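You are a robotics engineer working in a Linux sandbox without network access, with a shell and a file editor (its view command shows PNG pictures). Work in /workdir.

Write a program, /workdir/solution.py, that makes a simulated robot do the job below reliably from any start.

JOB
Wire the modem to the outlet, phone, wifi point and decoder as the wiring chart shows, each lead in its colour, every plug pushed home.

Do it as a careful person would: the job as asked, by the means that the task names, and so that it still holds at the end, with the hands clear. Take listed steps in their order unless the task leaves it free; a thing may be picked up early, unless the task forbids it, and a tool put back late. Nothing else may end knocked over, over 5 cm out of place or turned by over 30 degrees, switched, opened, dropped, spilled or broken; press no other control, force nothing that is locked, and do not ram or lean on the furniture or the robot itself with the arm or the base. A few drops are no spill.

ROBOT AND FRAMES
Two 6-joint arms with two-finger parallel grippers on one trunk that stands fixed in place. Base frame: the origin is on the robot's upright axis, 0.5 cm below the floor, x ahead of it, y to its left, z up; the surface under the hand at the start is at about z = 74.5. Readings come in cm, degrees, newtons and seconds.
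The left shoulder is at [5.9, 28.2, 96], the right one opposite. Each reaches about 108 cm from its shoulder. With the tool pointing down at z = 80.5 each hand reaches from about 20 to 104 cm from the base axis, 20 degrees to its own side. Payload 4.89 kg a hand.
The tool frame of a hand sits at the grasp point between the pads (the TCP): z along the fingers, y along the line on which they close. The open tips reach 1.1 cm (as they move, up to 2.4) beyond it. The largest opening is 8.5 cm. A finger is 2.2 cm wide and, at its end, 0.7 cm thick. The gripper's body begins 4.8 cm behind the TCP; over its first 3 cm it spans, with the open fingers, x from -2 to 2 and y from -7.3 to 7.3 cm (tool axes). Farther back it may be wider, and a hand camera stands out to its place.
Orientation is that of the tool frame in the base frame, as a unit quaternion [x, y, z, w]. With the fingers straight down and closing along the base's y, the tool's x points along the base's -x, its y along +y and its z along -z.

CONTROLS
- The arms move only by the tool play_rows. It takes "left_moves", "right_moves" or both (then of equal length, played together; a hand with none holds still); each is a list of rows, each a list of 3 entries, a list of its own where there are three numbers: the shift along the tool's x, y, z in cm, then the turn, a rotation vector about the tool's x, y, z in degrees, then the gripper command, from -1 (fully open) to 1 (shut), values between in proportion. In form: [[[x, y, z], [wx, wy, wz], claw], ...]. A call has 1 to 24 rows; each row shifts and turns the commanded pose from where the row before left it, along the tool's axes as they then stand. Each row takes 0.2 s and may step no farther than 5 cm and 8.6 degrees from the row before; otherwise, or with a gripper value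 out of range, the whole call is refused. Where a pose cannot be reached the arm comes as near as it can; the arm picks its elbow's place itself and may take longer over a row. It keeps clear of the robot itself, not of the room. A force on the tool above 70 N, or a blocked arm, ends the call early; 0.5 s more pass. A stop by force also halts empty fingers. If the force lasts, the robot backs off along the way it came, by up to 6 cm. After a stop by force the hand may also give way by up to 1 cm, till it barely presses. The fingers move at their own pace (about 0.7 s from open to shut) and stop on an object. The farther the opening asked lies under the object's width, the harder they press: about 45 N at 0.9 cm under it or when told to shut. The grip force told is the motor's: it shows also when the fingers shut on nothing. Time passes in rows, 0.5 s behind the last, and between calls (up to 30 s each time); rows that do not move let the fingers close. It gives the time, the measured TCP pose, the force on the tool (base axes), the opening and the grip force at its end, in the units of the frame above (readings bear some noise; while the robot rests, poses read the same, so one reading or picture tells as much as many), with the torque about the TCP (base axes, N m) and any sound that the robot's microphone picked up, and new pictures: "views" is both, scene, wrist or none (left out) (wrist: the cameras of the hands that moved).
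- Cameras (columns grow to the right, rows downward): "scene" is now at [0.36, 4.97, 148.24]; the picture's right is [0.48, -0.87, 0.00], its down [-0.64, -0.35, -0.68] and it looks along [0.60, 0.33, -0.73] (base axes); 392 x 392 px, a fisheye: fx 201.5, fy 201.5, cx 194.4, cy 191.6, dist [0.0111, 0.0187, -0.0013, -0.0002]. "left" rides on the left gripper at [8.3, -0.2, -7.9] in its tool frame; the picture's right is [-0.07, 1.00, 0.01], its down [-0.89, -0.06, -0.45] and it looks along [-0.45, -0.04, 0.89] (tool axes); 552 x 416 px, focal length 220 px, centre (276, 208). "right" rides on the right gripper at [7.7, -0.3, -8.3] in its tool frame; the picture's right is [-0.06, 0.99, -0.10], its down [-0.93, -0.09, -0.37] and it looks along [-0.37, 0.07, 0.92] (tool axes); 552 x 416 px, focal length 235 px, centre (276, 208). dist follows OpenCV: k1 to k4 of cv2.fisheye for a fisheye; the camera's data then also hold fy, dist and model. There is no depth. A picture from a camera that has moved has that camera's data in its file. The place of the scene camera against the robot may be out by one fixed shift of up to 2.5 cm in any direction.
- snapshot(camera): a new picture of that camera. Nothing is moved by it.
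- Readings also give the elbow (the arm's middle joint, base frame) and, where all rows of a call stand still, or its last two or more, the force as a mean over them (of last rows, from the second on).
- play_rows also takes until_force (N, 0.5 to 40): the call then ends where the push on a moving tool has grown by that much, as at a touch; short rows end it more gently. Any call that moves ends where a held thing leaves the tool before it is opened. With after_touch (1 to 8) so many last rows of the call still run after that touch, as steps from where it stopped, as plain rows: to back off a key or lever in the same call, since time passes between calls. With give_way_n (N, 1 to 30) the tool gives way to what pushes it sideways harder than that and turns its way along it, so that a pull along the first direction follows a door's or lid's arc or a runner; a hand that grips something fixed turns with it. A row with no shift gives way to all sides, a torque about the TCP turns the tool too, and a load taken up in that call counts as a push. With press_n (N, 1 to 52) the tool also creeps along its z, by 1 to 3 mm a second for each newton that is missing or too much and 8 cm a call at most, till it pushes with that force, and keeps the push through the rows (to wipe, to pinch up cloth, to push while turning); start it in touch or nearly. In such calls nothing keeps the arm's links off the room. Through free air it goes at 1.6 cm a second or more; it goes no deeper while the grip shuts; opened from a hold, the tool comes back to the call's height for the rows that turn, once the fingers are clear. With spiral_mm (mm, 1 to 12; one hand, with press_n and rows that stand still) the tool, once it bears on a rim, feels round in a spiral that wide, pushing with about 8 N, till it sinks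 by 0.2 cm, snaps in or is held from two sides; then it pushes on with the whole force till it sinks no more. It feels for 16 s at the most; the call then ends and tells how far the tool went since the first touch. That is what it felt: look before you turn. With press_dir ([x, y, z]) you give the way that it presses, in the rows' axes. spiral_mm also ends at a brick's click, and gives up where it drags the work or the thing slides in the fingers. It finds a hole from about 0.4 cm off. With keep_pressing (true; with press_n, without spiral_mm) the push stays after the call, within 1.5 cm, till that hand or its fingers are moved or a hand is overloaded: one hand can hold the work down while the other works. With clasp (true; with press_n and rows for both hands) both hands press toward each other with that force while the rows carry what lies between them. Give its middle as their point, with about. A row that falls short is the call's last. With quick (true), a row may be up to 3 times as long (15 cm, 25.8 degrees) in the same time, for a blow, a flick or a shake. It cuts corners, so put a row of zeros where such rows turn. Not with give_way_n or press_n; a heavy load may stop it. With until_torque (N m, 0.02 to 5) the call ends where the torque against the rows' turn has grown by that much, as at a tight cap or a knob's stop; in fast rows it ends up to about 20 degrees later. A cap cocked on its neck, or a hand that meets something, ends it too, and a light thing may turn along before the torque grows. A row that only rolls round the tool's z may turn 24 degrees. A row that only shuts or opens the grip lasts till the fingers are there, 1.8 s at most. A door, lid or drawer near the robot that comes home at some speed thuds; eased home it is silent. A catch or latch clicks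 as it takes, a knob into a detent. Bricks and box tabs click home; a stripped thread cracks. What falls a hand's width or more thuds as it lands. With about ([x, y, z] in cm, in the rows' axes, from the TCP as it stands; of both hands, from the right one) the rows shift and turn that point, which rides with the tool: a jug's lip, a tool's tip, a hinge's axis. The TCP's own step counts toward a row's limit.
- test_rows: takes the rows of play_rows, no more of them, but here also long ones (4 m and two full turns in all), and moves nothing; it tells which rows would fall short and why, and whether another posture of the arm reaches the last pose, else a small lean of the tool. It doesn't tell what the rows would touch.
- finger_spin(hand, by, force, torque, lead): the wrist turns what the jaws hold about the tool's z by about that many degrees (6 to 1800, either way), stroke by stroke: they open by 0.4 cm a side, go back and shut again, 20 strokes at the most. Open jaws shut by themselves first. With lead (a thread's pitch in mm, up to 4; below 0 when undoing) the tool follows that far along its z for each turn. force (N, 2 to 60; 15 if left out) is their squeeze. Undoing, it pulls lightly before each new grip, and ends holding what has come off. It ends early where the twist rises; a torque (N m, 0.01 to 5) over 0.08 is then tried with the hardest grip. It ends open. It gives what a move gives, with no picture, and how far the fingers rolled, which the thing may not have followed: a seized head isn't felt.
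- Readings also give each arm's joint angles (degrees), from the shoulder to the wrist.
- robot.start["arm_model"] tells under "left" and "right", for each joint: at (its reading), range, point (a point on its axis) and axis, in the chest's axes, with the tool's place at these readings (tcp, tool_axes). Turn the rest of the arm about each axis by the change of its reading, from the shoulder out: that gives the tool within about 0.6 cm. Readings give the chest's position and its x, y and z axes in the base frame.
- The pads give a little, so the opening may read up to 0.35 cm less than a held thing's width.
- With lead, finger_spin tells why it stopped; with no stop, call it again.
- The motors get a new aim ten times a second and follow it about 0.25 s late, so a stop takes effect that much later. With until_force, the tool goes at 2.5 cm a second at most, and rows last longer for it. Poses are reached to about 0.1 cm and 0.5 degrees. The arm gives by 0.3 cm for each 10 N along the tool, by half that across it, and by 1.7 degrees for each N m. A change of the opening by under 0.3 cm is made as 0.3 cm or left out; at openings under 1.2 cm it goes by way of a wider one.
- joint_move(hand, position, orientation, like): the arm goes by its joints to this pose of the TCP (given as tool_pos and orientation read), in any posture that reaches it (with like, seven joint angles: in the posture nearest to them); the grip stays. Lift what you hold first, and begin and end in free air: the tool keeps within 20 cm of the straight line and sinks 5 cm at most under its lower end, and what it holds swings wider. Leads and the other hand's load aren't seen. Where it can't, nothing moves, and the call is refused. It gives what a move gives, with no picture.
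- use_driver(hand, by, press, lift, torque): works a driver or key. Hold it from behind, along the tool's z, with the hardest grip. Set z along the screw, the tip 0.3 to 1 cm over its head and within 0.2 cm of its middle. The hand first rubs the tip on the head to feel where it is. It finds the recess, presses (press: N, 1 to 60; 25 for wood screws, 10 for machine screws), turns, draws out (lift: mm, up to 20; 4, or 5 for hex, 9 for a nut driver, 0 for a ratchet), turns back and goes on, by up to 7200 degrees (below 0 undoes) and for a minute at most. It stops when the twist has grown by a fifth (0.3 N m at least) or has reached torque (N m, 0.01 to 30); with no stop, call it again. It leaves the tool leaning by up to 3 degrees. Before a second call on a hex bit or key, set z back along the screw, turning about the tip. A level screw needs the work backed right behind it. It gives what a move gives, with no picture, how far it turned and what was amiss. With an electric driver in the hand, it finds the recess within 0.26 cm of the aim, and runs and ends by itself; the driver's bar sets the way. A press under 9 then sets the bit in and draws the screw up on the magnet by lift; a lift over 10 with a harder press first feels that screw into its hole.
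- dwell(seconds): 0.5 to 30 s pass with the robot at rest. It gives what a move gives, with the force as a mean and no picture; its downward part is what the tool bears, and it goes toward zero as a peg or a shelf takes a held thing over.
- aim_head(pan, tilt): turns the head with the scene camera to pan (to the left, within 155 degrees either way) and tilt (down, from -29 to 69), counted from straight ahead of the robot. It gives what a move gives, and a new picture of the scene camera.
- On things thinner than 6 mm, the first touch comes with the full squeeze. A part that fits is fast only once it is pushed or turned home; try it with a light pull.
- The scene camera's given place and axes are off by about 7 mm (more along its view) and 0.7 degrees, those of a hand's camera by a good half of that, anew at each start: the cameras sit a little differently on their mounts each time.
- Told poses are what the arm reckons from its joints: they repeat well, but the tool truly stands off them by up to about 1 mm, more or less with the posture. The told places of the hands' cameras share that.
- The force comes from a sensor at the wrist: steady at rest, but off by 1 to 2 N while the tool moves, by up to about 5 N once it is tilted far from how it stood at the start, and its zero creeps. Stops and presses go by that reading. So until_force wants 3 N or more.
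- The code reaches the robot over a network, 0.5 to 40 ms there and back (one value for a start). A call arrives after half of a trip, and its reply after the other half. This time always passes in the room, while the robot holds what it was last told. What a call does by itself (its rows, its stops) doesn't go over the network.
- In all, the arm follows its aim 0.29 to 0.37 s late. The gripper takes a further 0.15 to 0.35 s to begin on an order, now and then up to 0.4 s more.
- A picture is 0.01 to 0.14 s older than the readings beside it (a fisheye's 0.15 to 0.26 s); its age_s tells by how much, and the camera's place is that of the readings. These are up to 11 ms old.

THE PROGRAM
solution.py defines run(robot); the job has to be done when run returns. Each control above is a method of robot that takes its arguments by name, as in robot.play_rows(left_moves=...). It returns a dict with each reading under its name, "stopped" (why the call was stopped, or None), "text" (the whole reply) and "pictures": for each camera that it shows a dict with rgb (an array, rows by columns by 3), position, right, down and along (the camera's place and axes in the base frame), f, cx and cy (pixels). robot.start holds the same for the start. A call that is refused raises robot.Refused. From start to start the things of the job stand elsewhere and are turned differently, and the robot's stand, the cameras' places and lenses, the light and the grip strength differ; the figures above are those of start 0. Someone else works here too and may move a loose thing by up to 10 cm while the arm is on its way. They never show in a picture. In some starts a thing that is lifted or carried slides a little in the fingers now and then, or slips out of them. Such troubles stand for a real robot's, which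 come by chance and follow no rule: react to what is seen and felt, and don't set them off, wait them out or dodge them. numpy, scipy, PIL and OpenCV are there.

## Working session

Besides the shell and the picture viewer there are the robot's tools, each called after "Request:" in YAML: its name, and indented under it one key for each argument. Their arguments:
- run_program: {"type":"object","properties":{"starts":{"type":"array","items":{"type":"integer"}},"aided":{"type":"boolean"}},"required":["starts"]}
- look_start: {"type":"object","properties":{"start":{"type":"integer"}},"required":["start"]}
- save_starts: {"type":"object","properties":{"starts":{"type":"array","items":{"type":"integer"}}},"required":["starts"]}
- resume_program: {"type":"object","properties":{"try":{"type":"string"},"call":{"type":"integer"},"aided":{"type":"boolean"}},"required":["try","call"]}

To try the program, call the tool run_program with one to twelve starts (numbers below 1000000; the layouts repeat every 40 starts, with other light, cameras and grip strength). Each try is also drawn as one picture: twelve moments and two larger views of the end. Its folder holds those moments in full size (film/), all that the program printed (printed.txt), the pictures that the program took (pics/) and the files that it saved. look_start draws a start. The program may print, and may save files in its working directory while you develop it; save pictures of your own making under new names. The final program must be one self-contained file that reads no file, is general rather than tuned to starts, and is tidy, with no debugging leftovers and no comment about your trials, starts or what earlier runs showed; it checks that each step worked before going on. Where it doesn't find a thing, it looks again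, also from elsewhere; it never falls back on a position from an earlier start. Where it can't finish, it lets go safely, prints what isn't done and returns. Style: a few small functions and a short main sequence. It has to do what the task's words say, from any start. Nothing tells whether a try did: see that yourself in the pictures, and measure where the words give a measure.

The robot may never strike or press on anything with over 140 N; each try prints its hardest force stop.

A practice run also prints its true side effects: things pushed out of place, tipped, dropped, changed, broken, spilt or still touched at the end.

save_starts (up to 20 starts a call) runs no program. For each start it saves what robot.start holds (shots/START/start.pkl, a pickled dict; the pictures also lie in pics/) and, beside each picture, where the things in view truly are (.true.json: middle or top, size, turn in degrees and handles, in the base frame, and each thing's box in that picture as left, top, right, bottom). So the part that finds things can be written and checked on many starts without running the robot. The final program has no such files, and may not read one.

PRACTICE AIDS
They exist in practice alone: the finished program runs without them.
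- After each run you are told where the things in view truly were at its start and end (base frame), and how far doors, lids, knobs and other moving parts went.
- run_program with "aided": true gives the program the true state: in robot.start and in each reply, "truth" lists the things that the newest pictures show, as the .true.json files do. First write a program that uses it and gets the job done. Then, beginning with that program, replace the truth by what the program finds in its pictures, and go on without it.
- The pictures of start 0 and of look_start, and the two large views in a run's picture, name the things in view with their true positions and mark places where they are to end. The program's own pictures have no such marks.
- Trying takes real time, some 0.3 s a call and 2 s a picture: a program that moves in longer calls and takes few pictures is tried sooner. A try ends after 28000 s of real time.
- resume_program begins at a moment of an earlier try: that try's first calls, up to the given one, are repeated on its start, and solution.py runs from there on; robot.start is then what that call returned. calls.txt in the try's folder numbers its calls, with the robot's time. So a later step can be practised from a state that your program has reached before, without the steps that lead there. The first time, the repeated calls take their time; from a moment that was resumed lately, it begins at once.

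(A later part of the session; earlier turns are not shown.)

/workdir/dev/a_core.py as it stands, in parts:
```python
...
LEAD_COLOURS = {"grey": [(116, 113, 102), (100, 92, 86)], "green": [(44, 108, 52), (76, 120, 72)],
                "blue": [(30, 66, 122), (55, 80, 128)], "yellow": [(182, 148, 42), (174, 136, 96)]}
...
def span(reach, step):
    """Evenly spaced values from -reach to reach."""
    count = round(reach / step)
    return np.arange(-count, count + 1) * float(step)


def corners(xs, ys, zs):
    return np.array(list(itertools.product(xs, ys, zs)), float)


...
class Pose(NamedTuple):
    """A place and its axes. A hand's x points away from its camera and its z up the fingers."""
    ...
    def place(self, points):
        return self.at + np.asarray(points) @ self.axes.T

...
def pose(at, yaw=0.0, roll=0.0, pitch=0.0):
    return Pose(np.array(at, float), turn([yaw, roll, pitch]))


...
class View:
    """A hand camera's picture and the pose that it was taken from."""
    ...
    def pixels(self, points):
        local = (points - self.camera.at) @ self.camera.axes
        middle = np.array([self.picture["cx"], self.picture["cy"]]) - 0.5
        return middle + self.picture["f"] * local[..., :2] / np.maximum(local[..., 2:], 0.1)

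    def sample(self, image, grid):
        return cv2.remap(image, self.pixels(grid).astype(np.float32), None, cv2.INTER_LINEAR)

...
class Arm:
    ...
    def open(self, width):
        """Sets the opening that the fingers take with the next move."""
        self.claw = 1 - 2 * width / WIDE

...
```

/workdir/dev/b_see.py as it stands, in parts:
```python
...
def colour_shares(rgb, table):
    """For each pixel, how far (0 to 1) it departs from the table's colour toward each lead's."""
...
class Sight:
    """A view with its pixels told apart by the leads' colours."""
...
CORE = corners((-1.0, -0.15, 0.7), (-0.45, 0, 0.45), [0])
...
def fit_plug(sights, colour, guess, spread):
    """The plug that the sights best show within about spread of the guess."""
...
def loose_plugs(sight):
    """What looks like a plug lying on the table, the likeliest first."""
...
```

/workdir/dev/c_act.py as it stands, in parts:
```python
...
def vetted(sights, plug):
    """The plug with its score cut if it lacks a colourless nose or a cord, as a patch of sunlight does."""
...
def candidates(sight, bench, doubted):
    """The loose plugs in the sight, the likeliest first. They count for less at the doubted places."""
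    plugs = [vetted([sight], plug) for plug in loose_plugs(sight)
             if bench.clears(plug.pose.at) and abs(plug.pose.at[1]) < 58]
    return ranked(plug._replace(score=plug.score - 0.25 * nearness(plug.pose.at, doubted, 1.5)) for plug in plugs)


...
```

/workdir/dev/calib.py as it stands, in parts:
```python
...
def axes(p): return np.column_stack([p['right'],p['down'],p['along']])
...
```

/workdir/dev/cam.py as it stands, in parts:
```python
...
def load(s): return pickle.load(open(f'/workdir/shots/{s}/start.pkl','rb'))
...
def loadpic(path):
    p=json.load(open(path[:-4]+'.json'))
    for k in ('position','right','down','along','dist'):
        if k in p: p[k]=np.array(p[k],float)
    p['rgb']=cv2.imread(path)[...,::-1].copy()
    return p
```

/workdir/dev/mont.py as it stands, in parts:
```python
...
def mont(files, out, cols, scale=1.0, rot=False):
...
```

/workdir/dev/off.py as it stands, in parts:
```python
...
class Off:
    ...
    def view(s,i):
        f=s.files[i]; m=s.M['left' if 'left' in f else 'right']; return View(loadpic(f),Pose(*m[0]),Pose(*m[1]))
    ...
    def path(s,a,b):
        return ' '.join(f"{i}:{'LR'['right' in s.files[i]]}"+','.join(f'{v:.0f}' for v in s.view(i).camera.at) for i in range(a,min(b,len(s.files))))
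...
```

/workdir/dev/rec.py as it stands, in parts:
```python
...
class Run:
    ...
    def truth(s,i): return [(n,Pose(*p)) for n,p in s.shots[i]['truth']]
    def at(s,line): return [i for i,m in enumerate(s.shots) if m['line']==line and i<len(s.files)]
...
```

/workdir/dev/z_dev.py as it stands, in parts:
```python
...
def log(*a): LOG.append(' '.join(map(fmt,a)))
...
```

View /workdir/v/a.png

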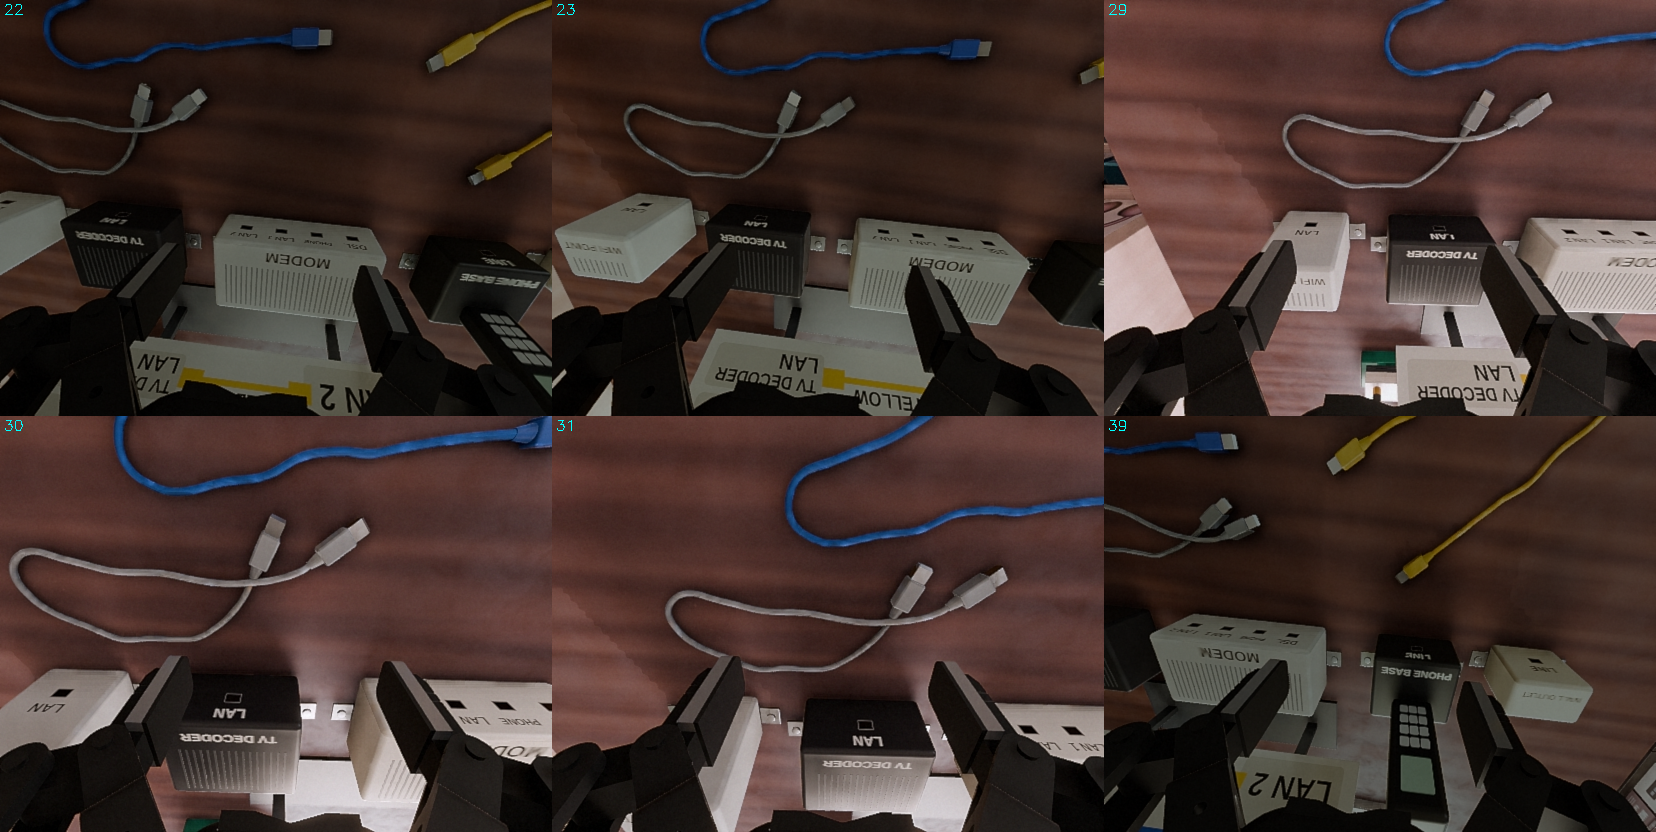

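```bash
cd /workdir/dev && python3 -c "
from off import *
o=Off('034_start172')
I=[]
for i in (27,29,32,33,35,49,50,52,103):
    v=o.view(i); s=Sight(v,o.bench)
    im=v.rgb[...,::-1].copy(); cv2.putText(im,str(i),(3,14),0,.5,(255,255,0))
    P=[p for p in loose_plugs(s) if p.colour==0][:4]
    print(i,*[fmt(p)+'>%.2f'%vetted([s],p).score for p in P])
    if i in(32,49,103):
        I+=[im,np.dstack([(255*s.shares[...,0]).astype(np.uint8)]*3),(255*s.shares[...,[2,1,3]]).astype(np.uint8)]
mont(I,'/workdir/v/a.png',3)
"
```

```text
27 grey:0.62@-12.49,-13.77,0.70/127,0,-0>0.62 grey:0.43@-18.53,11.26,0.70/-61,0,-0>0.35 grey:0.33@-8.21,19.20,0.70/-61,0,-0>0.26 grey:0.31@-13.35,-18.29,0.70/143,0,-0>0.21
29 grey:1.01@-12.55,-13.43,0.70/128,0,-0>1.01 grey:0.96@-12.11,-18.71,0.70/155,0,-0>0.93 grey:0.32@0.78,-6.55,0.70/-97,0,-0>0.27 grey:0.31@0.77,-38.78,0.70/-78,0,-0>0.24
32 grey:0.53@-11.90,0.88,0.70/118,0,-0>0.44 grey:0.37@-18.40,11.16,0.70/-64,0,-0>0.24 grey:0.29@3.73,13.12,0.70/50,0,-0>0.24 grey:0.28@4.46,-10.90,0.70/-176,0,-0>0.21
33 grey:0.41@-18.50,11.26,0.70/-61,0,-0>0.34 grey:0.32@-8.18,19.19,0.70/-57,0,-0>0.27 grey:0.26@1.17,4.31,0.70/-69,0,-0>0.21 grey:0.26@0.98,-7.89,0.70/-76,0,-0>0.21
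35 grey:0.54@-15.30,-23.79,0.70/-104,0,-0>0.43 grey:0.50@4.48,-10.97,0.70/-176,0,-0>0.44 grey:0.33@2.70,-31.45,0.70/90,0,-0>0.26 grey:0.32@0.85,-39.44,0.70/-92,0,-0>0.22
49 grey:0.32@-14.14,-1.85,0.70/38,0,-0>0.23 grey:0.30@4.95,-12.86,0.70/156,0,-0>0.25 grey:0.26@-12.17,0.97,0.70/123,0,-0>0.22
50
52 grey:0.47@-12.14,1.16,0.70/122,0,-0>0.40 grey:0.45@-13.57,-1.70,0.70/135,0,-0>0.39 grey:0.37@-18.48,11.28,0.70/-62,0,-0>0.29 grey:0.34@-8.11,19.28,0.70/-60,0,-0>0.26
103 grey:0.31@-12.12,0.94,0.70/125,0,-0>0.27 grey:0.30@-13.52,-1.82,0.70/128,0,-0>0.25
```

View /workdir/v/a.png

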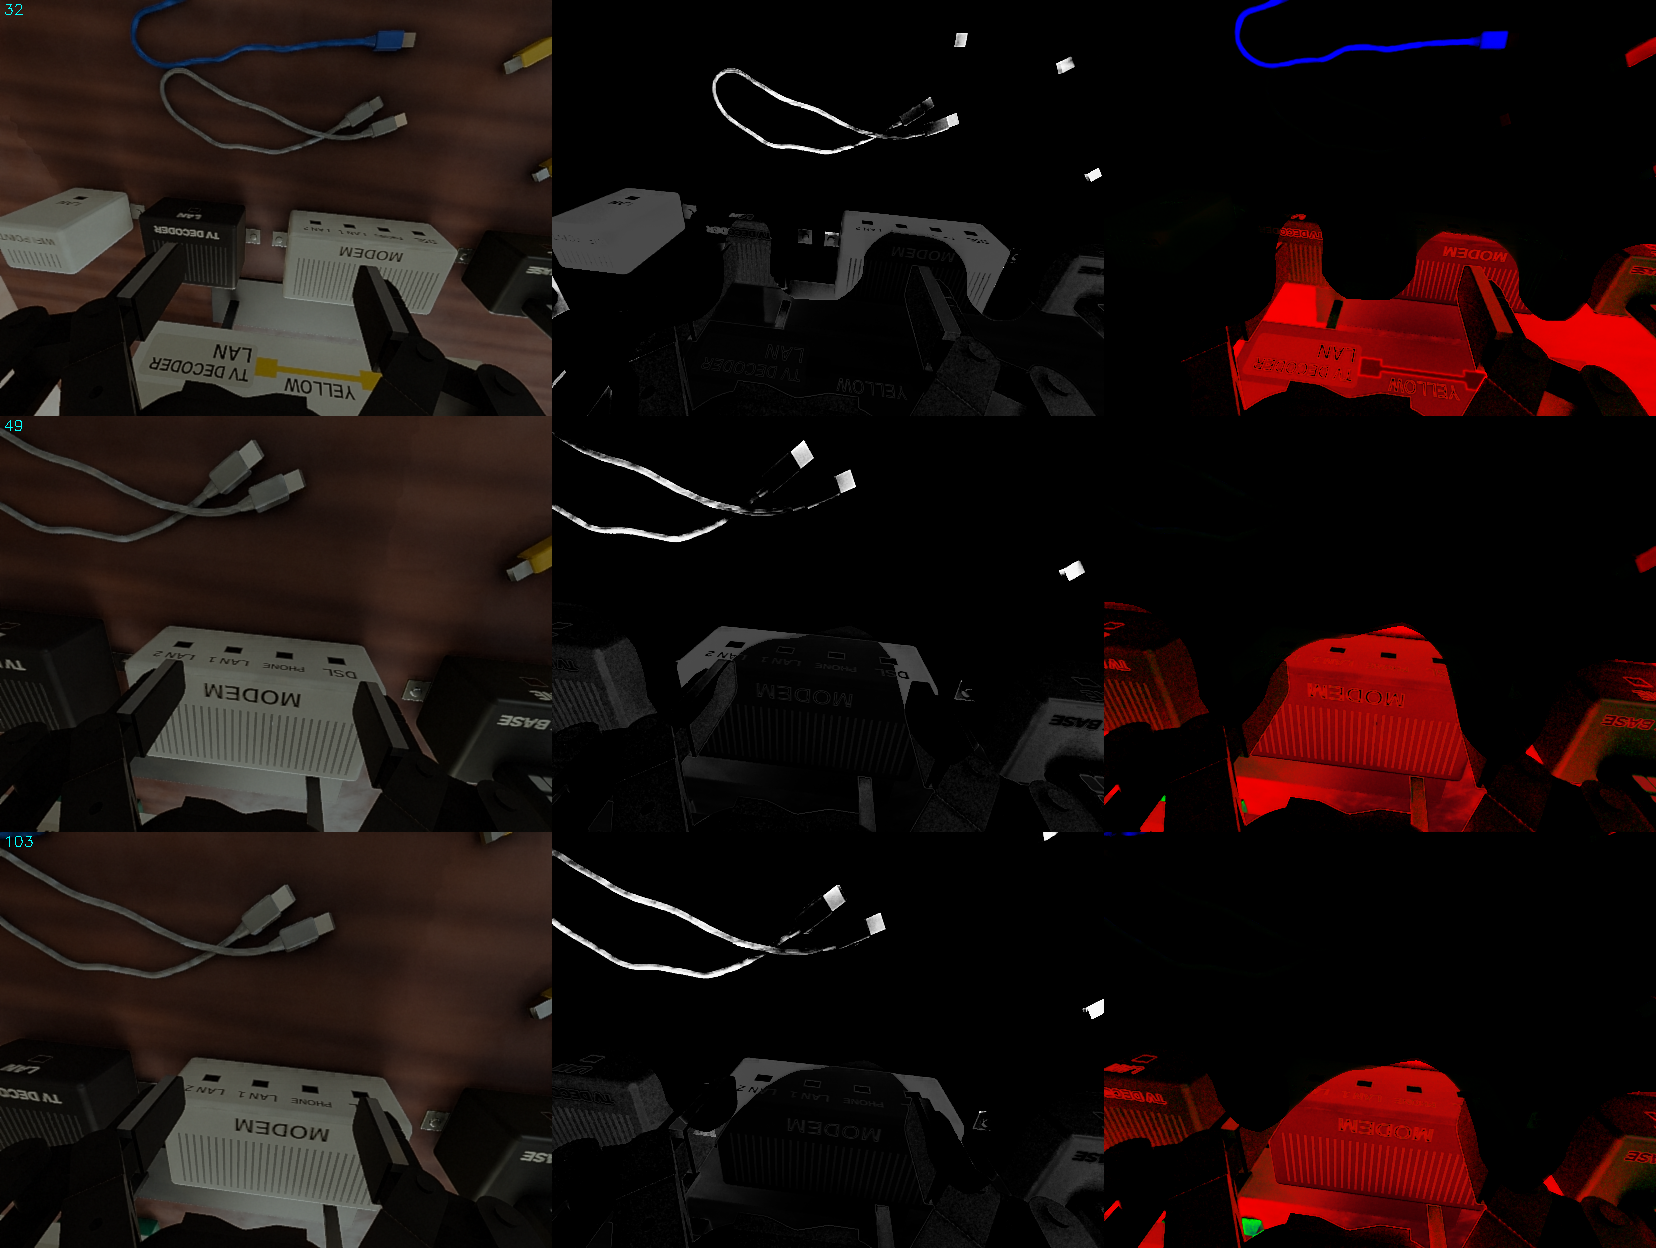

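```bash
cd /workdir/dev && nproc && free -g | head -2 && ls *.py | tr '\n' ' '; echo; ls -d ../runs/*/shots.pkl | sed 's/.*runs.//; s/.shots.pkl//; s/_start/:/' | tr '\n' ' '; for f in t40 t41 t42; do echo "--- $f"; cat $f.py | head -30; done
```

```text
2
               total        used        free      shared  buff/cache   available
Mem:               3           0           3           0           0           3
a_core.py b_see.py base.py c_act.py calib.py cam.py data.py e1.py ed.py final_023.py final_033.py gp.py mont.py off.py p1.py plan.py rec.py resume.py show.py t1.py t10.py t11.py t12.py t13.py t14.py t15.py t16.py t17.py t18.py t19.py t2.py t20.py t21.py t22.py t23.py t24.py t25.py t26.py t27.py t28.py t29.py t3.py t30.py t31.py t32.py t33.py t34.py t35.py t36.py t37.py t38.py t39.py t4.py t40.py t41.py t42.py t43.py t44.py t45.py t46.py t5.py t6.py t7.py t8.py t9.py z_dev.py z_exp.py 
010:1 010:2 010:26 010:7 011:1 011:2 011:3 011:5 012:0 012:1 012:10 012:14 012:21 012:23 012:27 012:4 012:5 012:6 012:8 012:9 013:8 014:27 015:6 016:11 016:12 016:13 016:15 016:16 016:17 016:18 016:19 016:20 016:23 016:26 016:7 017:15 017:16 017:22 017:23 017:24 017:25 017:28 017:29 017:30 017:31 017:32 017:33 018:25 019:14 019:25 019:27 019:29 019:34 019:35 019:36 019:37 019:38 019:39 019:6 019:8 020:40 020:41 020:42 020:43 020:44 020:45 020:46 020:47 020:49 020:50 020:74 020:76 021:51 021:52 021:53 021:55 021:56 021:57 021:58 021:59 021:60 021:61 021:62 021:63 022:48 022:54 022:64 022:65 022:66 022:67 022:68 022:69 022:70 022:71 022:72 022:86 024:108 025:108 025:112 025:113 025:114 025:115 025:116 025:117 025:118 025:119 025:120 025:121 025:122 026:122 026:123 026:124 026:125 026:126 026:127 026:128 026:129 026:130 026:131 026:132 026:133 027:132 028:132 029:132 030:132 031:132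 032:134 032:135 032:136 032:137 032:138 032:139 032:140 032:141 032:142 032:143 032:144 032:145 --- t40
"""features of true and false survey finds"""
from t38 import *
import t38
from multiprocessing import Pool
cv2.setNumThreads(1)
def feats(s,p):
    v=s.view; rgb=v.rgb.astype(np.float32); k=s.scale
    S=lambda pts:v.sample(rgb,p.pose.place(k*pts)[None])[0]
    nose=S(corners((1.45,1.7,1.95),(-.25,0,.25),[0.2])); side=S(corners((1.45,1.7,1.95),(-1.2,1.2),[0])); core=S(CORE)
    g=p.pose.place(np.stack(np.meshgrid(span(5,.1)-1.5,span(2,.1),[0]),-1)[:,:,0]); crop=v.sample(v.rgb,g)[...,::-1].copy()
    yaw=bearing(p.pose.axes[:,0]); at=p.pose.place([-2.8,0,0]); turns=span(30,3)
    rays=at-np.arange(0.2,2.6,0.25)[:,None,None]*heading(yaw+turns); sh,li=cord_signs([s],p.colour,rays,heading(yaw+90))
    return dict(nose=nose,side=side,core=core,crop=crop,sh=sh,li=li,score=p.score,colour=p.colour)
def job(a):
    name,i=a
    if name=='x':
        R=t38.r; v=view(files[i]); R.bench.home=set(R.bench.sockets)-{'decoder'}; T=[]
    else:
        R=Run(name); v=R.view(i); R.bench.home=R.shots[i].get('home',set()); T=R.truth(i)
    s=Sight(v,R.bench); out=[]
    for p in loose_plugs(s):
        if not R.bench.clears(p.pose.at) or p.score<.5: continue
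        lab=0
        for n,q in T:
            flat=v.camera.at+(q.at-v.camera.at)*(v.camera.at[2]-.67)/(v.camera.at[2]-q.at[2]); d=np.linalg.norm((p.pose.at-flat)[:2])
            if n==NAMES[p.colour] and d<1.2: lab=1
            elif d<3 and lab==0: lab=-1
        px=v.pixels(p.pose.at)
        if lab==0 and ((px<12).any() or px[0]>540): lab=-1
        out.append(dict(feats(s,p),lab=lab,name=name,i=i))
--- t41
import pickle,numpy as np,cv2
from mont import mont
np.set_printoptions(precision=2,suppress=True)
F=pickle.load(open('/tmp/feat.pkl','rb'))
sat=lambda c:np.ptp(c,axis=-1)/(c.max(-1)+10)
for f in F:
    f['sat']=np.median(sat(f['nose'])); f['csat']=np.median(sat(f['core'])); f['rel']=f['sat']/(f['csat']+.05); f['cord']=np.max(np.sqrt(f['sh']*f['li'])); f['line']=f['li'].max()
if __name__=='__main__':
  for c in range(4):
    for nm,sel in (('T',lambda f:f['lab']==1),('F',lambda f:f['lab']==0 and f['score']>.7 and f['name']!='x'),('X',lambda f:f['lab']==0 and f['score']>.7 and f['name']=='x')):
        G=[f for f in F if f['colour']==c and sel(f)]
        if G: print(c,nm,len(G),*[f"{k}{np.percentile([f[k] for f in G],[2,10,50,90,98])}" for k in ('score','sat','line')])
  def show(G):
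    out=[]
    for f in G:
        im=cv2.resize(f['crop'],None,fx=1.4,fy=1.4); cv2.putText(im,f"{f['colour']} {f['score']:.2f} s{f['sat']:.2f} l{f['line']:.2f}",(1,9),0,.33,(255,255,0)); out.append(im)
    return out
  T=[f for f in F if f['lab']==1]
  mont(show(sorted(T,key=lambda f:-f['sat'])[:120:3])+show(sorted(T,key=lambda f:f['line'])[:90:3])+show(sorted([f for f in F if f['lab']==0],key=lambda f:-f['score'])[:120:2]),'/workdir/v/a.png',10)
--- t42
from t38 import *
import t41, t38
from multiprocessing import Pool
cv2.setNumThreads(1)
for f in t41.F: f['new']=f['score']*np.interp(f['sat'],[.25,.5],[1,.8])*np.interp(f['line'],[.3,.6],[.8,1])
for k in ('score','new'):
    print(k,'T',np.percentile([f[k] for f in t41.F if f['lab']==1],[1,2,5,10,25]),'F',[sum(f[k]>t for f in t41.F if f['lab']==0).item() for t in (.5,.6,.7,.8,.85)])
def job(a):
    name,l=a; r=Run(name); I=r.at(l)[-2:]; r.bench.home=r.shots[I[0]]['home']; S=[Sight(r.view(i),r.bench) for i in I]
    parts=re.findall(r'\w+:[\d.-]+@\S+',r.log[l]); t=parts[r.log[l].endswith('True')]; p=parse(t)
    return 'FALSE' not in t,p.score,vetted(S,p).score,name,l
R=Pool(2).map(job,[(q.name,l) for q in runs('0[12][90124]_*') if q.name>'018' and q.bench for l in q.lines('  close')])
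for lab in (1,0):
    G=np.array([x[1:3] for x in R if x[0]==lab]); print(lab,len(G),np.percentile(G,[0,1,2,5,10,50,90,100],axis=0).T)
print([(x[3],x[4],round(x[1],2),round(x[2].item(),2)) for x in R if x[0] and x[2]<.55])
r=t38.r; r.bench.home=set(r.bench.sockets)-{'decoder'}
for i in (57,89,132,152,169,219):
    S=[Sight(view(files[j]),r.bench) for j in (i,i+1)]; P=[fit_plug(S,3,p.pose,[.6,.6,0,10,0,0]) for p in loose_plugs(S[1]) if p.colour==3][:3]
    print(i,[(round(p.score.item(),2),round(vetted(S,p).score.item(),2)) for p in P])
```

```bash
cd /workdir/dev && cat > t47.py <<'EOF'
"""body colour and table colour of true plugs"""
from off import *
import rec
from multiprocessing import Pool
cv2.setNumThreads(1)
KEEP={}
_cs=rec.colour_shares
def cs(rgb,table): KEEP['t']=table; return np.zeros(rgb.shape[:2]+(4,),np.float32)
rec.colour_shares=cs
def white(views,k):
    top=k*corners((0.3,0.6),span(7,1),[6.3]); face=k*corners([0],span(7,1),(1.2,1.8,2.3))
    return [np.median([v.sample(v.rgb,g[None])[0] for v in views],(0,1)) for g in (top,face)]
def grab(v,b,T):
    Sight(v,b); out=[]
    for n,q in T:
        px=v.pixels(q.at)
        if q.at[2]>1.3 or q.at[0]>-3 or (px<20).any() or px[0]>530 or px[1]>230: continue
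        g=q.place(CORE+[0,0,.3])[None]
        out.append((NAMES.index(n),v.sample(v.rgb,g)[0],v.sample(KEEP['t'],g)[0]))
    return out
def job(name):
    out=[]
    if name=='034_start172':
        o=Off(name); T=[('grey',pose([-12.12,.94,.7],125)),('grey',pose([-13.52,-1.82,.7],128))]
        w=white([o.view(i) for i in (5,6,7)],o.bench.scale)
        return [(name,'left',i,w,*x) for i in (32,33,49,50,52,103,104) for x in grab(o.view(i),o.bench,T)]
    r=Run(name)
    if not r.bench: return out
    for arm in('left','right'):
        I=[i for i,m in enumerate(r.shots[:len(r.files)]) if m['arm']==arm and i>22 and m['truth'] and m['hand'][1][2,2]>.99 and m['hand'][0][2]>10 and m['opening']>7]
        if not I: continue
        m=r.shots[I[0]]; C=[i for i,q in enumerate(r.shots[:22]) if q['arm']==arm][3:6]
        w=white([View(loadpic(r.files[i]),Pose(*m['frame']),Pose(*m['err'])) for i in C],r.bench.scale)
        for i in I[::max(1,len(I)//10)]: out+=[(name,arm,i,w,*x) for x in grab(r.view(i),r.bench,r.truth(i))]
    return out
if __name__=='__main__':
    N={os.path.basename(os.path.dirname(f)).split('_')[1]:os.path.basename(os.path.dirname(f)) for f in sorted(glob.glob('/workdir/runs/*/shots.pkl')) if os.path.getsize(f)>25000}
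    D=sum(Pool(2).map(job,['034_start172',*N.values()],1),[]); pickle.dump(D,open('/tmp/body.pkl','wb')); print(len(N),len(D))
EOF
time python3 t47.py
```

```text
multiprocessing.pool.RemoteTraceback: 
"""
Traceback (most recent call last):
  File "/workdir/dev/t47.py", line 33, in job
    w=white([View(loadpic(r.files[i]),Pose(*m['frame']),Pose(*m['err'])) for i in C],r.bench.scale)
  File "/workdir/dev/t47.py", line 12, in white
    return [np.median([v.sample(v.rgb,g[None])[0] for v in views],(0,1)) for g in (top,face)]
            ~~~~~~~~~^^^^^^^^^^^^^^^^^^^^^^^^^^^^^^^^^^^^^^^^^^^^^^^^^^^
numpy.exceptions.AxisError: axis 1 is out of bounds for array of dimension 1
"""

The above exception was the direct cause of the following exception:

Traceback (most recent call last):
  File "/workdir/dev/t47.py", line 38, in <module>
    D=sum(Pool(2).map(job,['034_start172',*N.values()],1),[]); pickle.dump(D,open('/tmp/body.pkl','wb')); print(len(N),len(D))
          ~~~~~~~~~~~^^^^^^^^^^^^^^^^^^^^^^^^^^^^^^^^^^^^
numpy.exceptions.AxisError: axis 1 is out of bounds for array of dimension 1

real	1m7.113s
user	1m43.704s
sys	0m16.506s
```

```bash
cd /workdir/dev && sed -i "s/if os.path.getsize(f)>25000}/if os.path.getsize(f)>25000 and open(f[:-9]+'log.txt').read(5)=='modem'}/" t47.py && time python3 t47.py && cat > t48.py <<'EOF'
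from rec import *
D=pickle.load(open('/tmp/body.pkl','rb'))
C=np.array([d[4] for d in D]); RGB=np.array([d[5] for d in D]); T=np.float32([d[6] for d in D]); W=np.float32([d[3] for d in D]); K=np.array([d[0][9:]+d[1][0] for d in D])
def report(f):
    sh=f(RGB,T).mean(1); own=sh[np.arange(len(C)),C]
    for c in range(4):
        per={k:np.median(own[(K==k)&(C==c)]) for k in set(K[C==c]) if ((K==k)&(C==c)).sum()>2}
        print(NAMES[c],(C==c).sum(),np.percentile(own[C==c],[1,3,10,50]),'n<.4',(own[C==c]<.4).sum(),'others',(sh[C==c]>.3).sum(0),*[f'{k}:{v:.2f}' for k,v in sorted(per.items(),key=lambda a:a[1])[:6]])
    return own
if __name__=='__main__':
    own=report(colour_shares)
    for c in range(4):
        b=np.log(np.median(RGB[C==c],1).mean(-1)); t=np.log(T[C==c].mean((1,2))); w=np.log(W[C==c].mean(-1))
        for nm,A in (('t',[t]),('top',[w[:,0]]),('face',[w[:,1]]),('t+top',[t,w[:,0]]),('all',[t,w[:,0],w[:,1]])):
            A=np.column_stack(A+[t*0+1]); x=np.linalg.lstsq(A,b)[0]; print(c,nm,x,np.exp(np.percentile(b-A@x,[.5,2,10,50,90,98,99.5])))
    print(np.percentile(W[:,0].mean(-1),[0,2,10,50,90,100]),W[0],np.median(RGB[:10],1),T[:10].mean(1))
EOF
python3 t48.py
```

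```text
110 5415
grey 834 [0.27 0.56 0.77 0.94] n<.4 14 others [824   0   7   4] 172l:0.25 38r:0.56 44r:0.56 61l:0.74 117r:0.74 128r:0.74
green 1402 [0.49 0.64 0.82 0.98] n<.4 5 others [  16 1401    0    2] 42r:0.60 29l:0.75 119l:0.80 125l:0.80 74l:0.80 25l:0.80
blue 1849 [0.58 0.66 0.81 0.96] n<.4 1 others [  14    7 1849    3] 74r:0.53 25l:0.59 13l:0.65 56l:0.66 69r:0.66 37l:0.71
yellow 1330 [0.39 0.54 0.69 0.95] n<.4 14 others [   9    0    1 1325] 29l:0.48 58l:0.51 141l:0.56 25r:0.56 63l:0.59 30l:0.60
0 t [0.59 2.43] [0.55 0.72 0.89 1.01 1.14 1.23 1.3 ]
0 top [ 1.11 -0.86] [0.64 0.77 0.85 1.   1.18 1.32 1.42]
0 face [0.87 0.7 ] [0.65 0.73 0.84 1.   1.19 1.32 1.38]
0 t+top [ 0.4   0.63 -0.07] [0.64 0.8  0.89 1.   1.12 1.24 1.39]
0 all [ 0.41  0.66 -0.03 -0.09] [0.64 0.8  0.89 1.   1.12 1.24 1.39]
1 t [0.85 0.86] [0.65 0.74 0.86 1.   1.17 1.32 1.45]
1 top [ 1.4  -2.85] [0.55 0.66 0.77 1.   1.29 1.48 2.07]
1 face [ 1.07 -0.73] [0.56 0.66 0.76 0.99 1.31 1.52 2.08]
1 t+top [ 0.78  0.24 -0.06] [0.66 0.74 0.87 1.   1.16 1.3  1.49]
1 all [ 0.79  0.29 -0.05 -0.12] [0.66 0.74 0.87 1.   1.17 1.31 1.49]
2 t [0.72 1.58] [0.71 0.78 0.87 1.   1.15 1.27 1.34]
2 top [ 1.33 -2.35] [0.62 0.7  0.8  1.01 1.25 1.39 1.52]
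2 face [ 0.97 -0.13] [0.63 0.7  0.78 1.01 1.26 1.4  1.53]
2 t+top [0.63 0.32 0.31] [0.71 0.78 0.88 1.   1.14 1.25 1.35]
2 all [0.63 0.16 0.13 0.49] [0.71 0.78 0.88 1.   1.14 1.25 1.34]
3 t [0.6  2.37] [0.71 0.81 0.89 1.   1.11 1.21 1.35]
3 top [ 1.05 -0.52] [0.69 0.73 0.83 1.01 1.19 1.31 1.53]
3 face [0.8  1.05] [0.67 0.71 0.82 1.01 1.2  1.32 1.45]
3 t+top [0.53 0.23 1.46] [0.72 0.81 0.89 1.   1.11 1.2  1.37]
3 all [0.53 0.08 0.15 1.61] [0.72 0.81 0.9  1.   1.11 1.2  1.34]
[ 98.   136.33 150.17 178.33 205.67 238.17] [[ 99. 102.  93.]
 [ 78.  78.  68.]] [[ 72.  74.  69.]
 [ 66.  69.  64.]
 [ 63.  64.  56.]
 [ 69.  68.  61.]
 [ 72.  76.  73.]
 [104. 106.  99.]
 [ 56.  59.  55.]
 [ 48.  47.  40.]
 [ 69.  69.  65.]
 [ 88.  88.  81.]] [[53.05 42.71 35.97]
 [54.63 49.24 43.54]
 [50.71 42.82 36.83]
 [54.57 51.37 46.11]
 [60.46 57.62 51.72]
 [61.41 60.27 53.73]
 [47.02 41.84 36.74]
 [51.82 49.95 44.94]
 [52.45 44.4  38.17]
 [55.78 50.91 45.69]]
real	1m1.646s
user	1m45.284s
sys	0m15.970s
```

```bash
cd /workdir/dev && cat > t49.py <<'EOF'
from t48 import *
import rec
w=W[:,0]; ref=np.median(w,0); print(ref)
per={k:w[K==k][0] for k in set(K)}; S=sorted(per.items(),key=lambda a:a[1].mean()); print(S[:8],S[-5:])
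def gain(g): return lambda rgb,t:colour_shares(np.minimum(rgb*g[:,None],255).astype(np.float32),(t*g[:,None]).astype(np.float32))
lum=(ref.mean()/w.mean(1))[:,None]; cast=ref/w/lum
for nm,g in (('lum',lum),('lum up',np.maximum(lum,1)),('lum^.6',lum**.6),('full',lum*cast),('cast',cast),('lum+cast^.5',lum*cast**.5)):
    print('--',nm); report(gain(g))
EOF
python3 t49.py
```

```text
[188. 177. 168.]
[(np.str_('172l'), array([ 99., 102.,  93.], dtype=float32)), (np.str_('122r'), array([115., 109., 105.], dtype=float32)), (np.str_('43r'), array([143. , 130. , 114.5], dtype=float32)), (np.str_('61l'), array([134., 125., 129.], dtype=float32)), (np.str_('28l'), array([143.5, 142. , 118.5], dtype=float32)), (np.str_('117l'), array([149., 139., 121.], dtype=float32)), (np.str_('21l'), array([154.5, 133. , 125. ], dtype=float32)), (np.str_('28r'), array([158. , 139.5, 122. ], dtype=float32))] [(np.str_('57l'), array([230., 227., 215.], dtype=float32)), (np.str_('131r'), array([226., 220., 229.], dtype=float32)), (np.str_('38l'), array([229., 229., 218.], dtype=float32)), (np.str_('64l'), array([249. , 242.5, 217. ], dtype=float32)), (np.str_('112r'), array([255. , 245. , 214.5], dtype=float32))]
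-- lum
grey 834 [0.45 0.62 0.78 0.94] n<.4 5 others [830   0   7   3] 38r:0.55 172l:0.57 44r:0.61 108l:0.73 7l:0.76 128r:0.76
green 1402 [0.48 0.64 0.81 0.98] n<.4 6 others [  15 1401    0    2] 42r:0.60 25l:0.71 125l:0.75 29l:0.78 119l:0.78 37r:0.79
blue 1849 [0.57 0.65 0.8  0.96] n<.4 1 others [  14    7 1849    3] 74r:0.54 25l:0.57 37l:0.65 56l:0.65 13l:0.66 69r:0.67
yellow 1330 [0.34 0.47 0.63 0.94] n<.4 22 others [  10    0    1 1318] 63r:0.34 58l:0.40 63l:0.44 25r:0.46 25l:0.48 37l:0.48
-- lum up
grey 834 [0.44 0.64 0.78 0.94] n<.4 6 others [830   0   7   4] 38r:0.56 44r:0.56 172l:0.57 108l:0.73 128r:0.74 7l:0.76
green 1402 [0.5  0.66 0.83 0.98] n<.4 5 others [  16 1402    0    2] 42r:0.60 29l:0.78 119l:0.80 125l:0.80 74l:0.80 25l:0.80
blue 1849 [0.58 0.66 0.81 0.96] n<.4 1 others [  14    7 1849    3] 74r:0.53 25l:0.59 13l:0.65 56l:0.66 69r:0.67 37l:0.71
yellow 1330 [0.42 0.55 0.7  0.97] n<.4 11 others [   9    0    1 1326] 29l:0.49 58l:0.51 141l:0.56 25r:0.56 63l:0.59 30l:0.60
-- lum^.6
grey 834 [0.4  0.62 0.78 0.94] n<.4 9 others [829   0   7   4] 172l:0.44 38r:0.56 44r:0.59 128r:0.76 117r:0.76 7l:0.76
green 1402 [0.47 0.65 0.82 0.98] n<.4 5 others [  16 1401    0    2] 42r:0.60 25l:0.75 29l:0.77 125l:0.78 119l:0.79 74l:0.80
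blue 1849 [0.58 0.65 0.81 0.96] n<.4 1 others [  14    7 1849    3] 74r:0.54 25l:0.58 56l:0.65 13l:0.66 69r:0.67 37l:0.67
yellow 1330 [0.37 0.5  0.66 0.94] n<.4 18 others [   9    0    1 1322] 63r:0.43 58l:0.44 29l:0.49 63l:0.49 25r:0.50 29r:0.54
-- full
grey 834 [0.48 0.66 0.82 0.95] n<.4 6 others [831   0   5   0] 172l:0.58 38r:0.64 108l:0.70 7l:0.79 141l:0.82 41r:0.84
green 1402 [0.48 0.64 0.81 0.98] n<.4 6 others [  15 1401    0    2] 42r:0.59 25l:0.65 37l:0.66 63l:0.77 66l:0.78 74l:0.78
blue 1849 [0.55 0.66 0.79 0.96] n<.4 1 others [  12    6 1849    3] 25l:0.55 37l:0.61 128l:0.65 63r:0.66 38l:0.67 56l:0.68
yellow 1330 [0.41 0.5  0.66 0.94] n<.4 11 others [   9    0    1 1323] 58l:0.44 29l:0.50 144l:0.51 25r:0.51 63l:0.52 25l:0.52
-- cast
grey 834 [0.26 0.61 0.82 0.95] n<.4 12 others [825   0   5   0] 172l:0.27 38r:0.66 7l:0.76 141l:0.82 21l:0.82 61l:0.83
green 1402 [0.5  0.64 0.82 0.98] n<.4 6 others [  17 1400    0    2] 42r:0.60 25l:0.72 37l:0.73 29l:0.78 66l:0.78 74l:0.79
blue 1849 [0.57 0.66 0.8  0.96] n<.4 1 others [  12    5 1849    3] 25l:0.57 128l:0.65 37l:0.65 63r:0.68 13l:0.68 69r:0.68
yellow 1330 [0.46 0.57 0.71 0.95] n<.4 10 others [   7    0    1 1328] 29l:0.48 58l:0.54 141l:0.59 30l:0.62 131l:0.64 119r:0.64
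-- lum+cast^.5
grey 834 [0.48 0.66 0.82 0.95] n<.4 5 others [831   0   6   0] 172l:0.60 38r:0.61 108l:0.72 7l:0.78 141l:0.80 128l:0.83
green 1402 [0.48 0.64 0.81 0.98] n<.4 6 others [  16 1401    0    2] 42r:0.59 25l:0.68 37l:0.74 119l:0.78 125l:0.78 37r:0.78
blue 1849 [0.57 0.65 0.8  0.96] n<.4 1 others [  14    6 1849    3] 25l:0.56 74r:0.62 37l:0.63 56l:0.67 69r:0.68 13l:0.68
yellow 1330 [0.39 0.49 0.65 0.94] n<.4 16 others [   9    0    1 1322] 58l:0.42 63r:0.46 25r:0.47 63l:0.49 29l:0.50 144l:0.50
```

```bash
cd /workdir/dev && cat > t49.py <<'EOF'
from t48 import *
import rec
w=W[:,0]; ref=np.median(w,0)
def gain(g): return lambda rgb,t:colour_shares(np.minimum(rgb*g[:,None],255).astype(np.float32),(t*g[:,None]).astype(np.float32))
lum=(ref.mean()/w.mean(1))[:,None]; cast=ref/w/lum
for nm,g in (('up+cast',np.maximum(lum,1)*cast),('up+cast^.6',np.maximum(lum,1)*cast**.6),('chan up',np.maximum(ref/w,1)),('chan up 1.1',np.maximum(1.1*ref/w,1)),('full 1.1',1.1*ref/w),('full 1.2',1.2*ref/w)):
    print('--',nm); report(gain(g))
for t2 in ((92,86,80),(84,80,74)):
    rec.LEAD_COLOURS['grey'][1]=t2; print('--',t2); report(gain(np.maximum(ref/w,1)))
EOF
python3 t49.py
```

```text
-- up+cast
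grey 834 [0.48 0.66 0.82 0.95] n<.4 5 others [831   0   5   0] 172l:0.58 38r:0.66 108l:0.70 7l:0.79 141l:0.82 41r:0.84
green 1402 [0.51 0.64 0.83 0.98] n<.4 6 others [  17 1401    0    2] 42r:0.60 25l:0.72 37l:0.73 66l:0.78 74l:0.79 29l:0.80
blue 1849 [0.57 0.66 0.8  0.96] n<.4 1 others [  12    6 1849    3] 25l:0.57 128l:0.65 37l:0.65 63r:0.68 13l:0.68 69r:0.68
yellow 1330 [0.47 0.58 0.72 0.97] n<.4 8 others [   8    0    1 1329] 29l:0.50 58l:0.54 141l:0.59 30l:0.62 29r:0.64 144l:0.65
-- up+cast^.6
grey 834 [0.48 0.66 0.82 0.95] n<.4 4 others [831   0   6   0] 172l:0.60 38r:0.63 108l:0.72 7l:0.78 141l:0.80 33l:0.84
green 1402 [0.51 0.65 0.84 0.98] n<.4 5 others [  17 1401    0    2] 42r:0.60 25l:0.75 74l:0.79 29l:0.79 119l:0.80 37l:0.80
blue 1849 [0.59 0.66 0.8  0.96] n<.4 1 others [  14    6 1849    3] 25l:0.58 74r:0.62 13l:0.67 69r:0.68 37l:0.68 56l:0.68
yellow 1330 [0.48 0.57 0.72 0.97] n<.4 7 others [   8    0    1 1327] 29l:0.50 58l:0.53 141l:0.58 25r:0.59 30l:0.61 29r:0.64
-- chan up
grey 834 [0.48 0.64 0.8  0.95] n<.4 5 others [831   0   7   2] 38r:0.56 172l:0.58 108l:0.70 128r:0.77 44r:0.78 7l:0.79
green 1402 [0.5  0.66 0.83 0.98] n<.4 5 others [  16 1402    0    2] 42r:0.60 119l:0.80 29l:0.80 125l:0.80 74l:0.80 25l:0.80
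blue 1849 [0.59 0.66 0.81 0.96] n<.4 1 others [  14    7 1849    3] 25l:0.59 74r:0.60 13l:0.65 56l:0.66 69r:0.68 37l:0.71
yellow 1330 [0.42 0.55 0.71 0.97] n<.4 11 others [  10    0    1 1326] 29l:0.50 58l:0.51 25r:0.56 63l:0.59 141l:0.60 29r:0.61
-- chan up 1.1
grey 834 [0.49 0.66 0.82 0.95] n<.4 4 others [831   0   7   0] 38r:0.61 108l:0.64 172l:0.64 63l:0.81 7l:0.81 41r:0.81
green 1402 [0.5  0.66 0.83 0.98] n<.4 4 others [  18 1402    0    3] 42r:0.61 66l:0.79 74l:0.80 125l:0.80 25l:0.80 119l:0.81
blue 1849 [0.59 0.66 0.8  0.96] n<.4 1 others [  14    7 1849    3] 25l:0.59 74r:0.62 56l:0.66 13l:0.66 128l:0.67 69r:0.69
yellow 1330 [0.45 0.58 0.73 0.99] n<.4 9 others [  13    0    1 1327] 58l:0.51 29l:0.52 29r:0.61 63l:0.62 144l:0.63 25r:0.63
-- full 1.1
grey 834 [0.49 0.66 0.82 0.95] n<.4 4 others [831   0   5   0] 108l:0.64 172l:0.64 38r:0.65 7l:0.81 41r:0.81 141l:0.83
green 1402 [0.51 0.65 0.83 0.98] n<.4 5 others [  19 1401    0    3] 42r:0.61 25l:0.69 37l:0.70 66l:0.79 74l:0.80 37r:0.80
blue 1849 [0.56 0.66 0.79 0.95] n<.4 1 others [  12    6 1849    3] 25l:0.56 37l:0.64 128l:0.65 63r:0.67 13l:0.68 38l:0.69
yellow 1330 [0.46 0.57 0.73 0.98] n<.4 8 others [  11    0    1 1328] 58l:0.50 29l:0.52 144l:0.59 63l:0.62 29r:0.63 65l:0.64
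-- full 1.2
grey 834 [0.49 0.67 0.82 0.95] n<.4 4 others [831   0   5   1] 108l:0.58 38r:0.67 172l:0.68 41r:0.77 65l:0.79 108r:0.79
green 1402 [0.53 0.65 0.85 0.98] n<.4 4 others [  21 1400    0    3] 42r:0.63 25l:0.72 53r:0.73 37l:0.74 66l:0.80 74l:0.81
blue 1849 [0.57 0.66 0.8  0.95] n<.4 1 others [  13    6 1849    3] 25l:0.57 128l:0.65 37l:0.66 13l:0.67 63r:0.67 74r:0.68
yellow 1330 [0.47 0.62 0.78 0.99] n<.4 6 others [  12    0    1 1329] 29l:0.54 58l:0.57 65l:0.58 29r:0.65 144l:0.67 14r:0.68
-- (92, 86, 80)
grey 834 [0.51 0.65 0.79 0.94] n<.4 4 others [831   0   7   2] 38r:0.57 172l:0.64 108l:0.68 128r:0.74 44r:0.75 63l:0.78
green 1402 [0.49 0.65 0.83 0.98] n<.4 5 others [  17 1402    0    2] 42r:0.60 119l:0.78 29l:0.80 125l:0.80 74l:0.80 25l:0.80
blue 1849 [0.59 0.66 0.8  0.95] n<.4 1 others [  15    6 1849    3] 74r:0.59 25l:0.59 13l:0.64 56l:0.65 69r:0.67 133l:0.70
yellow 1330 [0.42 0.55 0.71 0.97] n<.4 11 others [  10    0    1 1326] 29l:0.50 58l:0.51 25r:0.56 63l:0.59 141l:0.60 29r:0.61
-- (84, 80, 74)
grey 834 [0.5  0.62 0.78 0.93] n<.4 4 others [831   0   7   2] 38r:0.56 172l:0.58 108l:0.66 128r:0.72 44r:0.74 63l:0.75
green 1402 [0.48 0.65 0.83 0.98] n<.4 5 others [  18 1402    0    2] 42r:0.60 119l:0.78 29l:0.80 25l:0.80 74l:0.80 125l:0.81
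blue 1849 [0.58 0.66 0.8  0.95] n<.4 1 others [  16    5 1849    3] 74r:0.59 25l:0.60 13l:0.64 56l:0.66 69r:0.66 37l:0.70
yellow 1330 [0.42 0.55 0.71 0.97] n<.4 11 others [  10    0    1 1326] 29l:0.50 58l:0.51 25r:0.56 63l:0.59 141l:0.60 30l:0.61
```

```bash
cd /workdir/dev && cat > t50.py <<'EOF'
"""survey detection with and without the gain"""
from off import *
from multiprocessing import Pool
cv2.setNumThreads(1)
D=pickle.load(open('/tmp/body.pkl','rb')); J={}
for d in D: J.setdefault(d[:2],[d[3][0],set()])[1].add(d[2])
def job(key):
    name,arm=key; w,I=J[key]; I=sorted(I); g=np.maximum(np.array([207,195,185])/w,1); out=[]
    r=Off(name) if '172' in name else Run(name)
    for i in (I if g.mean()>1.45 else I[len(I)//4::max(1,len(I)//2)][:2]):
        if '172' in name: T=[('grey',pose([-12.12,.94,.7],125)),('grey',pose([-13.52,-1.82,.7],128))]
        else: T=r.truth(i); r.bench.home=r.shots[i].get('home',set())
        res=[]
        for k in (1,g):
            v=r.view(i); v.rgb=np.minimum(v.rgb*k,255).astype(np.uint8); P=candidates(Sight(v,r.bench),r.bench,[])
            flat=lambda q:v.camera.at+(q.at-v.camera.at)*(v.camera.at[2]-.67)/(v.camera.at[2]-q.at[2])
            tr=[(NAMES.index(n),max([p.score for p in P if NAMES[p.colour]==n and np.linalg.norm((p.pose.at-flat(q))[:2])<1 and p.pose.axes[:,0]@q.axes[:,0]>.9],default=0)) for n,q in T if q.at[2]<1.3 and q.at[0]<-3 and abs(q.at-v.camera.at)[:2].max()<.7*v.camera.at[2] and 30<v.pixels(q.at)[1]<230]
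            fa=[(p.colour,p.score) for p in P if all(np.linalg.norm((p.pose.at-flat(q))[:2])>3 or NAMES[p.colour]!=n for n,q in T) and 12<v.pixels(p.pose.at).min() and v.pixels(p.pose.at)[0]<540 and '172' not in name]
            res.append((tr,fa))
        out.append((name,arm,i,g,res))
    return out
if __name__=='__main__':
    R=sum(Pool(2).map(job,list(J),1),[]); pickle.dump(R,open('/tmp/gain.pkl','wb'))
    for c in range(4):
        for k in (0,1):
            t=np.array([s for x in R for cc,s in x[4][k][0] if cc==c]); f=np.array([s for x in R for cc,s in x[4][k][1] if cc==c])
            print(NAMES[c],k,len(t),np.percentile(t,[2,5,10,25,50]),'<.54:',(t<.54).sum(),'false',[(f>x).sum().item() for x in (.4,.5,.6,.7,.8)])
    print([(x[2],[[round(float(s),2) for c,s in r[0]] for r in x[4]]) for x in R if '172' in x[0]])
EOF
time python3 t50.py
```

```text
Still running in the background as job /tmp/bash_jobs.1000/16713d829030 (pid 12862).
```

```bash
cat /tmp/bash_jobs.1000/16713d829030/stdout /tmp/bash_jobs.1000/16713d829030/stderr; cd /workdir; diff solution.py dev/final_033.py && echo same
```

```text
grey 0 189 [0.   0.   0.25 0.88 1.04] <.54: 24 false [181, 58, 13, 1, 1]
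grey 1 189 [0.   0.   0.   0.95 1.08] <.54: 23 false [259, 94, 23, 4, 1]
green 0 280 [0.   0.59 0.86 1.01 1.14] <.54: 12 false [54, 14, 4, 0, 0]
green 1 280 [0.   0.63 0.88 1.09 1.19] <.54: 13 false [86, 19, 5, 1, 0]
blue 0 408 [0.   0.75 0.95 1.09 1.18] <.54: 16 false [71, 31, 9, 1, 0]
blue 1 408 [0.   0.78 0.98 1.12 1.2 ] <.54: 15 false [108, 37, 13, 2, 0]
yellow 0 249 [0.   0.   0.   1.01 1.19] <.54: 26 false [60, 28, 11, 1, 0]
yellow 1 249 [0.   0.   0.72 1.08 1.24] <.54: 22 false [113, 45, 18, 3, 0]
[(32, [[0.44, 0.0], [0.0, 0.0]]), (33, [[0.0, 0.0], [0.0, 0.0]]), (49, [[0.22, 0.0], [0.0, 0.0]]), (50, [[0.0, 0.0], [0.0, 0.0]]), (52, [[0.4, 0.39], [0.0, 0.0]]), (103, [[0.27, 0.25], [0.0, 0.0]]), (104, [[0.0, 0.0], [0.0, 0.0]])]

real	14m53.239s
user	29m19.299s
sys	0m6.930s
same
```

```bash
cd /workdir/dev && python3 -c "
from off import *
o=Off('034_start172')
I=[]
for i in (32,49,103):
    v=o.view(i); v.rgb=np.minimum(v.rgb*np.array([207,195,185])/[99,102,93],255).astype(np.uint8); s=Sight(v,o.bench)
    im=v.rgb[...,::-1].copy(); cv2.putText(im,str(i),(3,14),0,.5,(255,255,0))
    P=[p for p in loose_plugs(s) if p.colour==0][:4]
    print(i,*[fmt(p)+'>%.2f'%vetted([s],p).score for p in P], '|',fmt(fit_plug([s],0,pose([-12.1,.9,.7],125),[.3,.3,0,5,0,0])))
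    I+=[im,np.dstack([(255*s.shares[...,0]).astype(np.uint8)]*3),(255*s.shares[...,[2,1,3]]).astype(np.uint8)]
mont([x[:260] for x in I],'/workdir/v/a.png',3)
"
```

```text
32 grey:1.29@-11.57,0.03,0.70/116,0,-0>1.29 grey:1.22@-12.61,-2.86,0.70/127,0,-0>1.11 grey:0.71@-9.64,-6.97,0.70/-85,0,-0>0.56 grey:0.55@-15.30,-23.38,0.70/-106,0,-0>0.44 | grey:1.29@-11.57,0.03,0.70/116,0,-0
49 grey:1.08@-11.73,-0.07,0.70/117,0,-0>1.08 grey:0.98@-12.74,-2.89,0.70/128,0,-0>0.91 grey:0.64@-9.71,-6.99,0.70/-84,0,-0>0.51 grey:0.31@4.88,-12.63,0.70/151,0,-0>0.30 | grey:1.08@-11.72,-0.06,0.70/117,0,-0
103 grey:1.15@-12.79,-2.93,0.70/130,0,-0>1.06 grey:1.15@-11.62,-0.04,0.70/116,0,-0>1.15 grey:0.66@-9.69,-7.10,0.70/-84,0,-0>0.53 grey:0.34@1.94,9.73,0.70/-142,0,-0>0.34 | grey:1.15@-11.61,-0.04,0.70/116,0,-0
```

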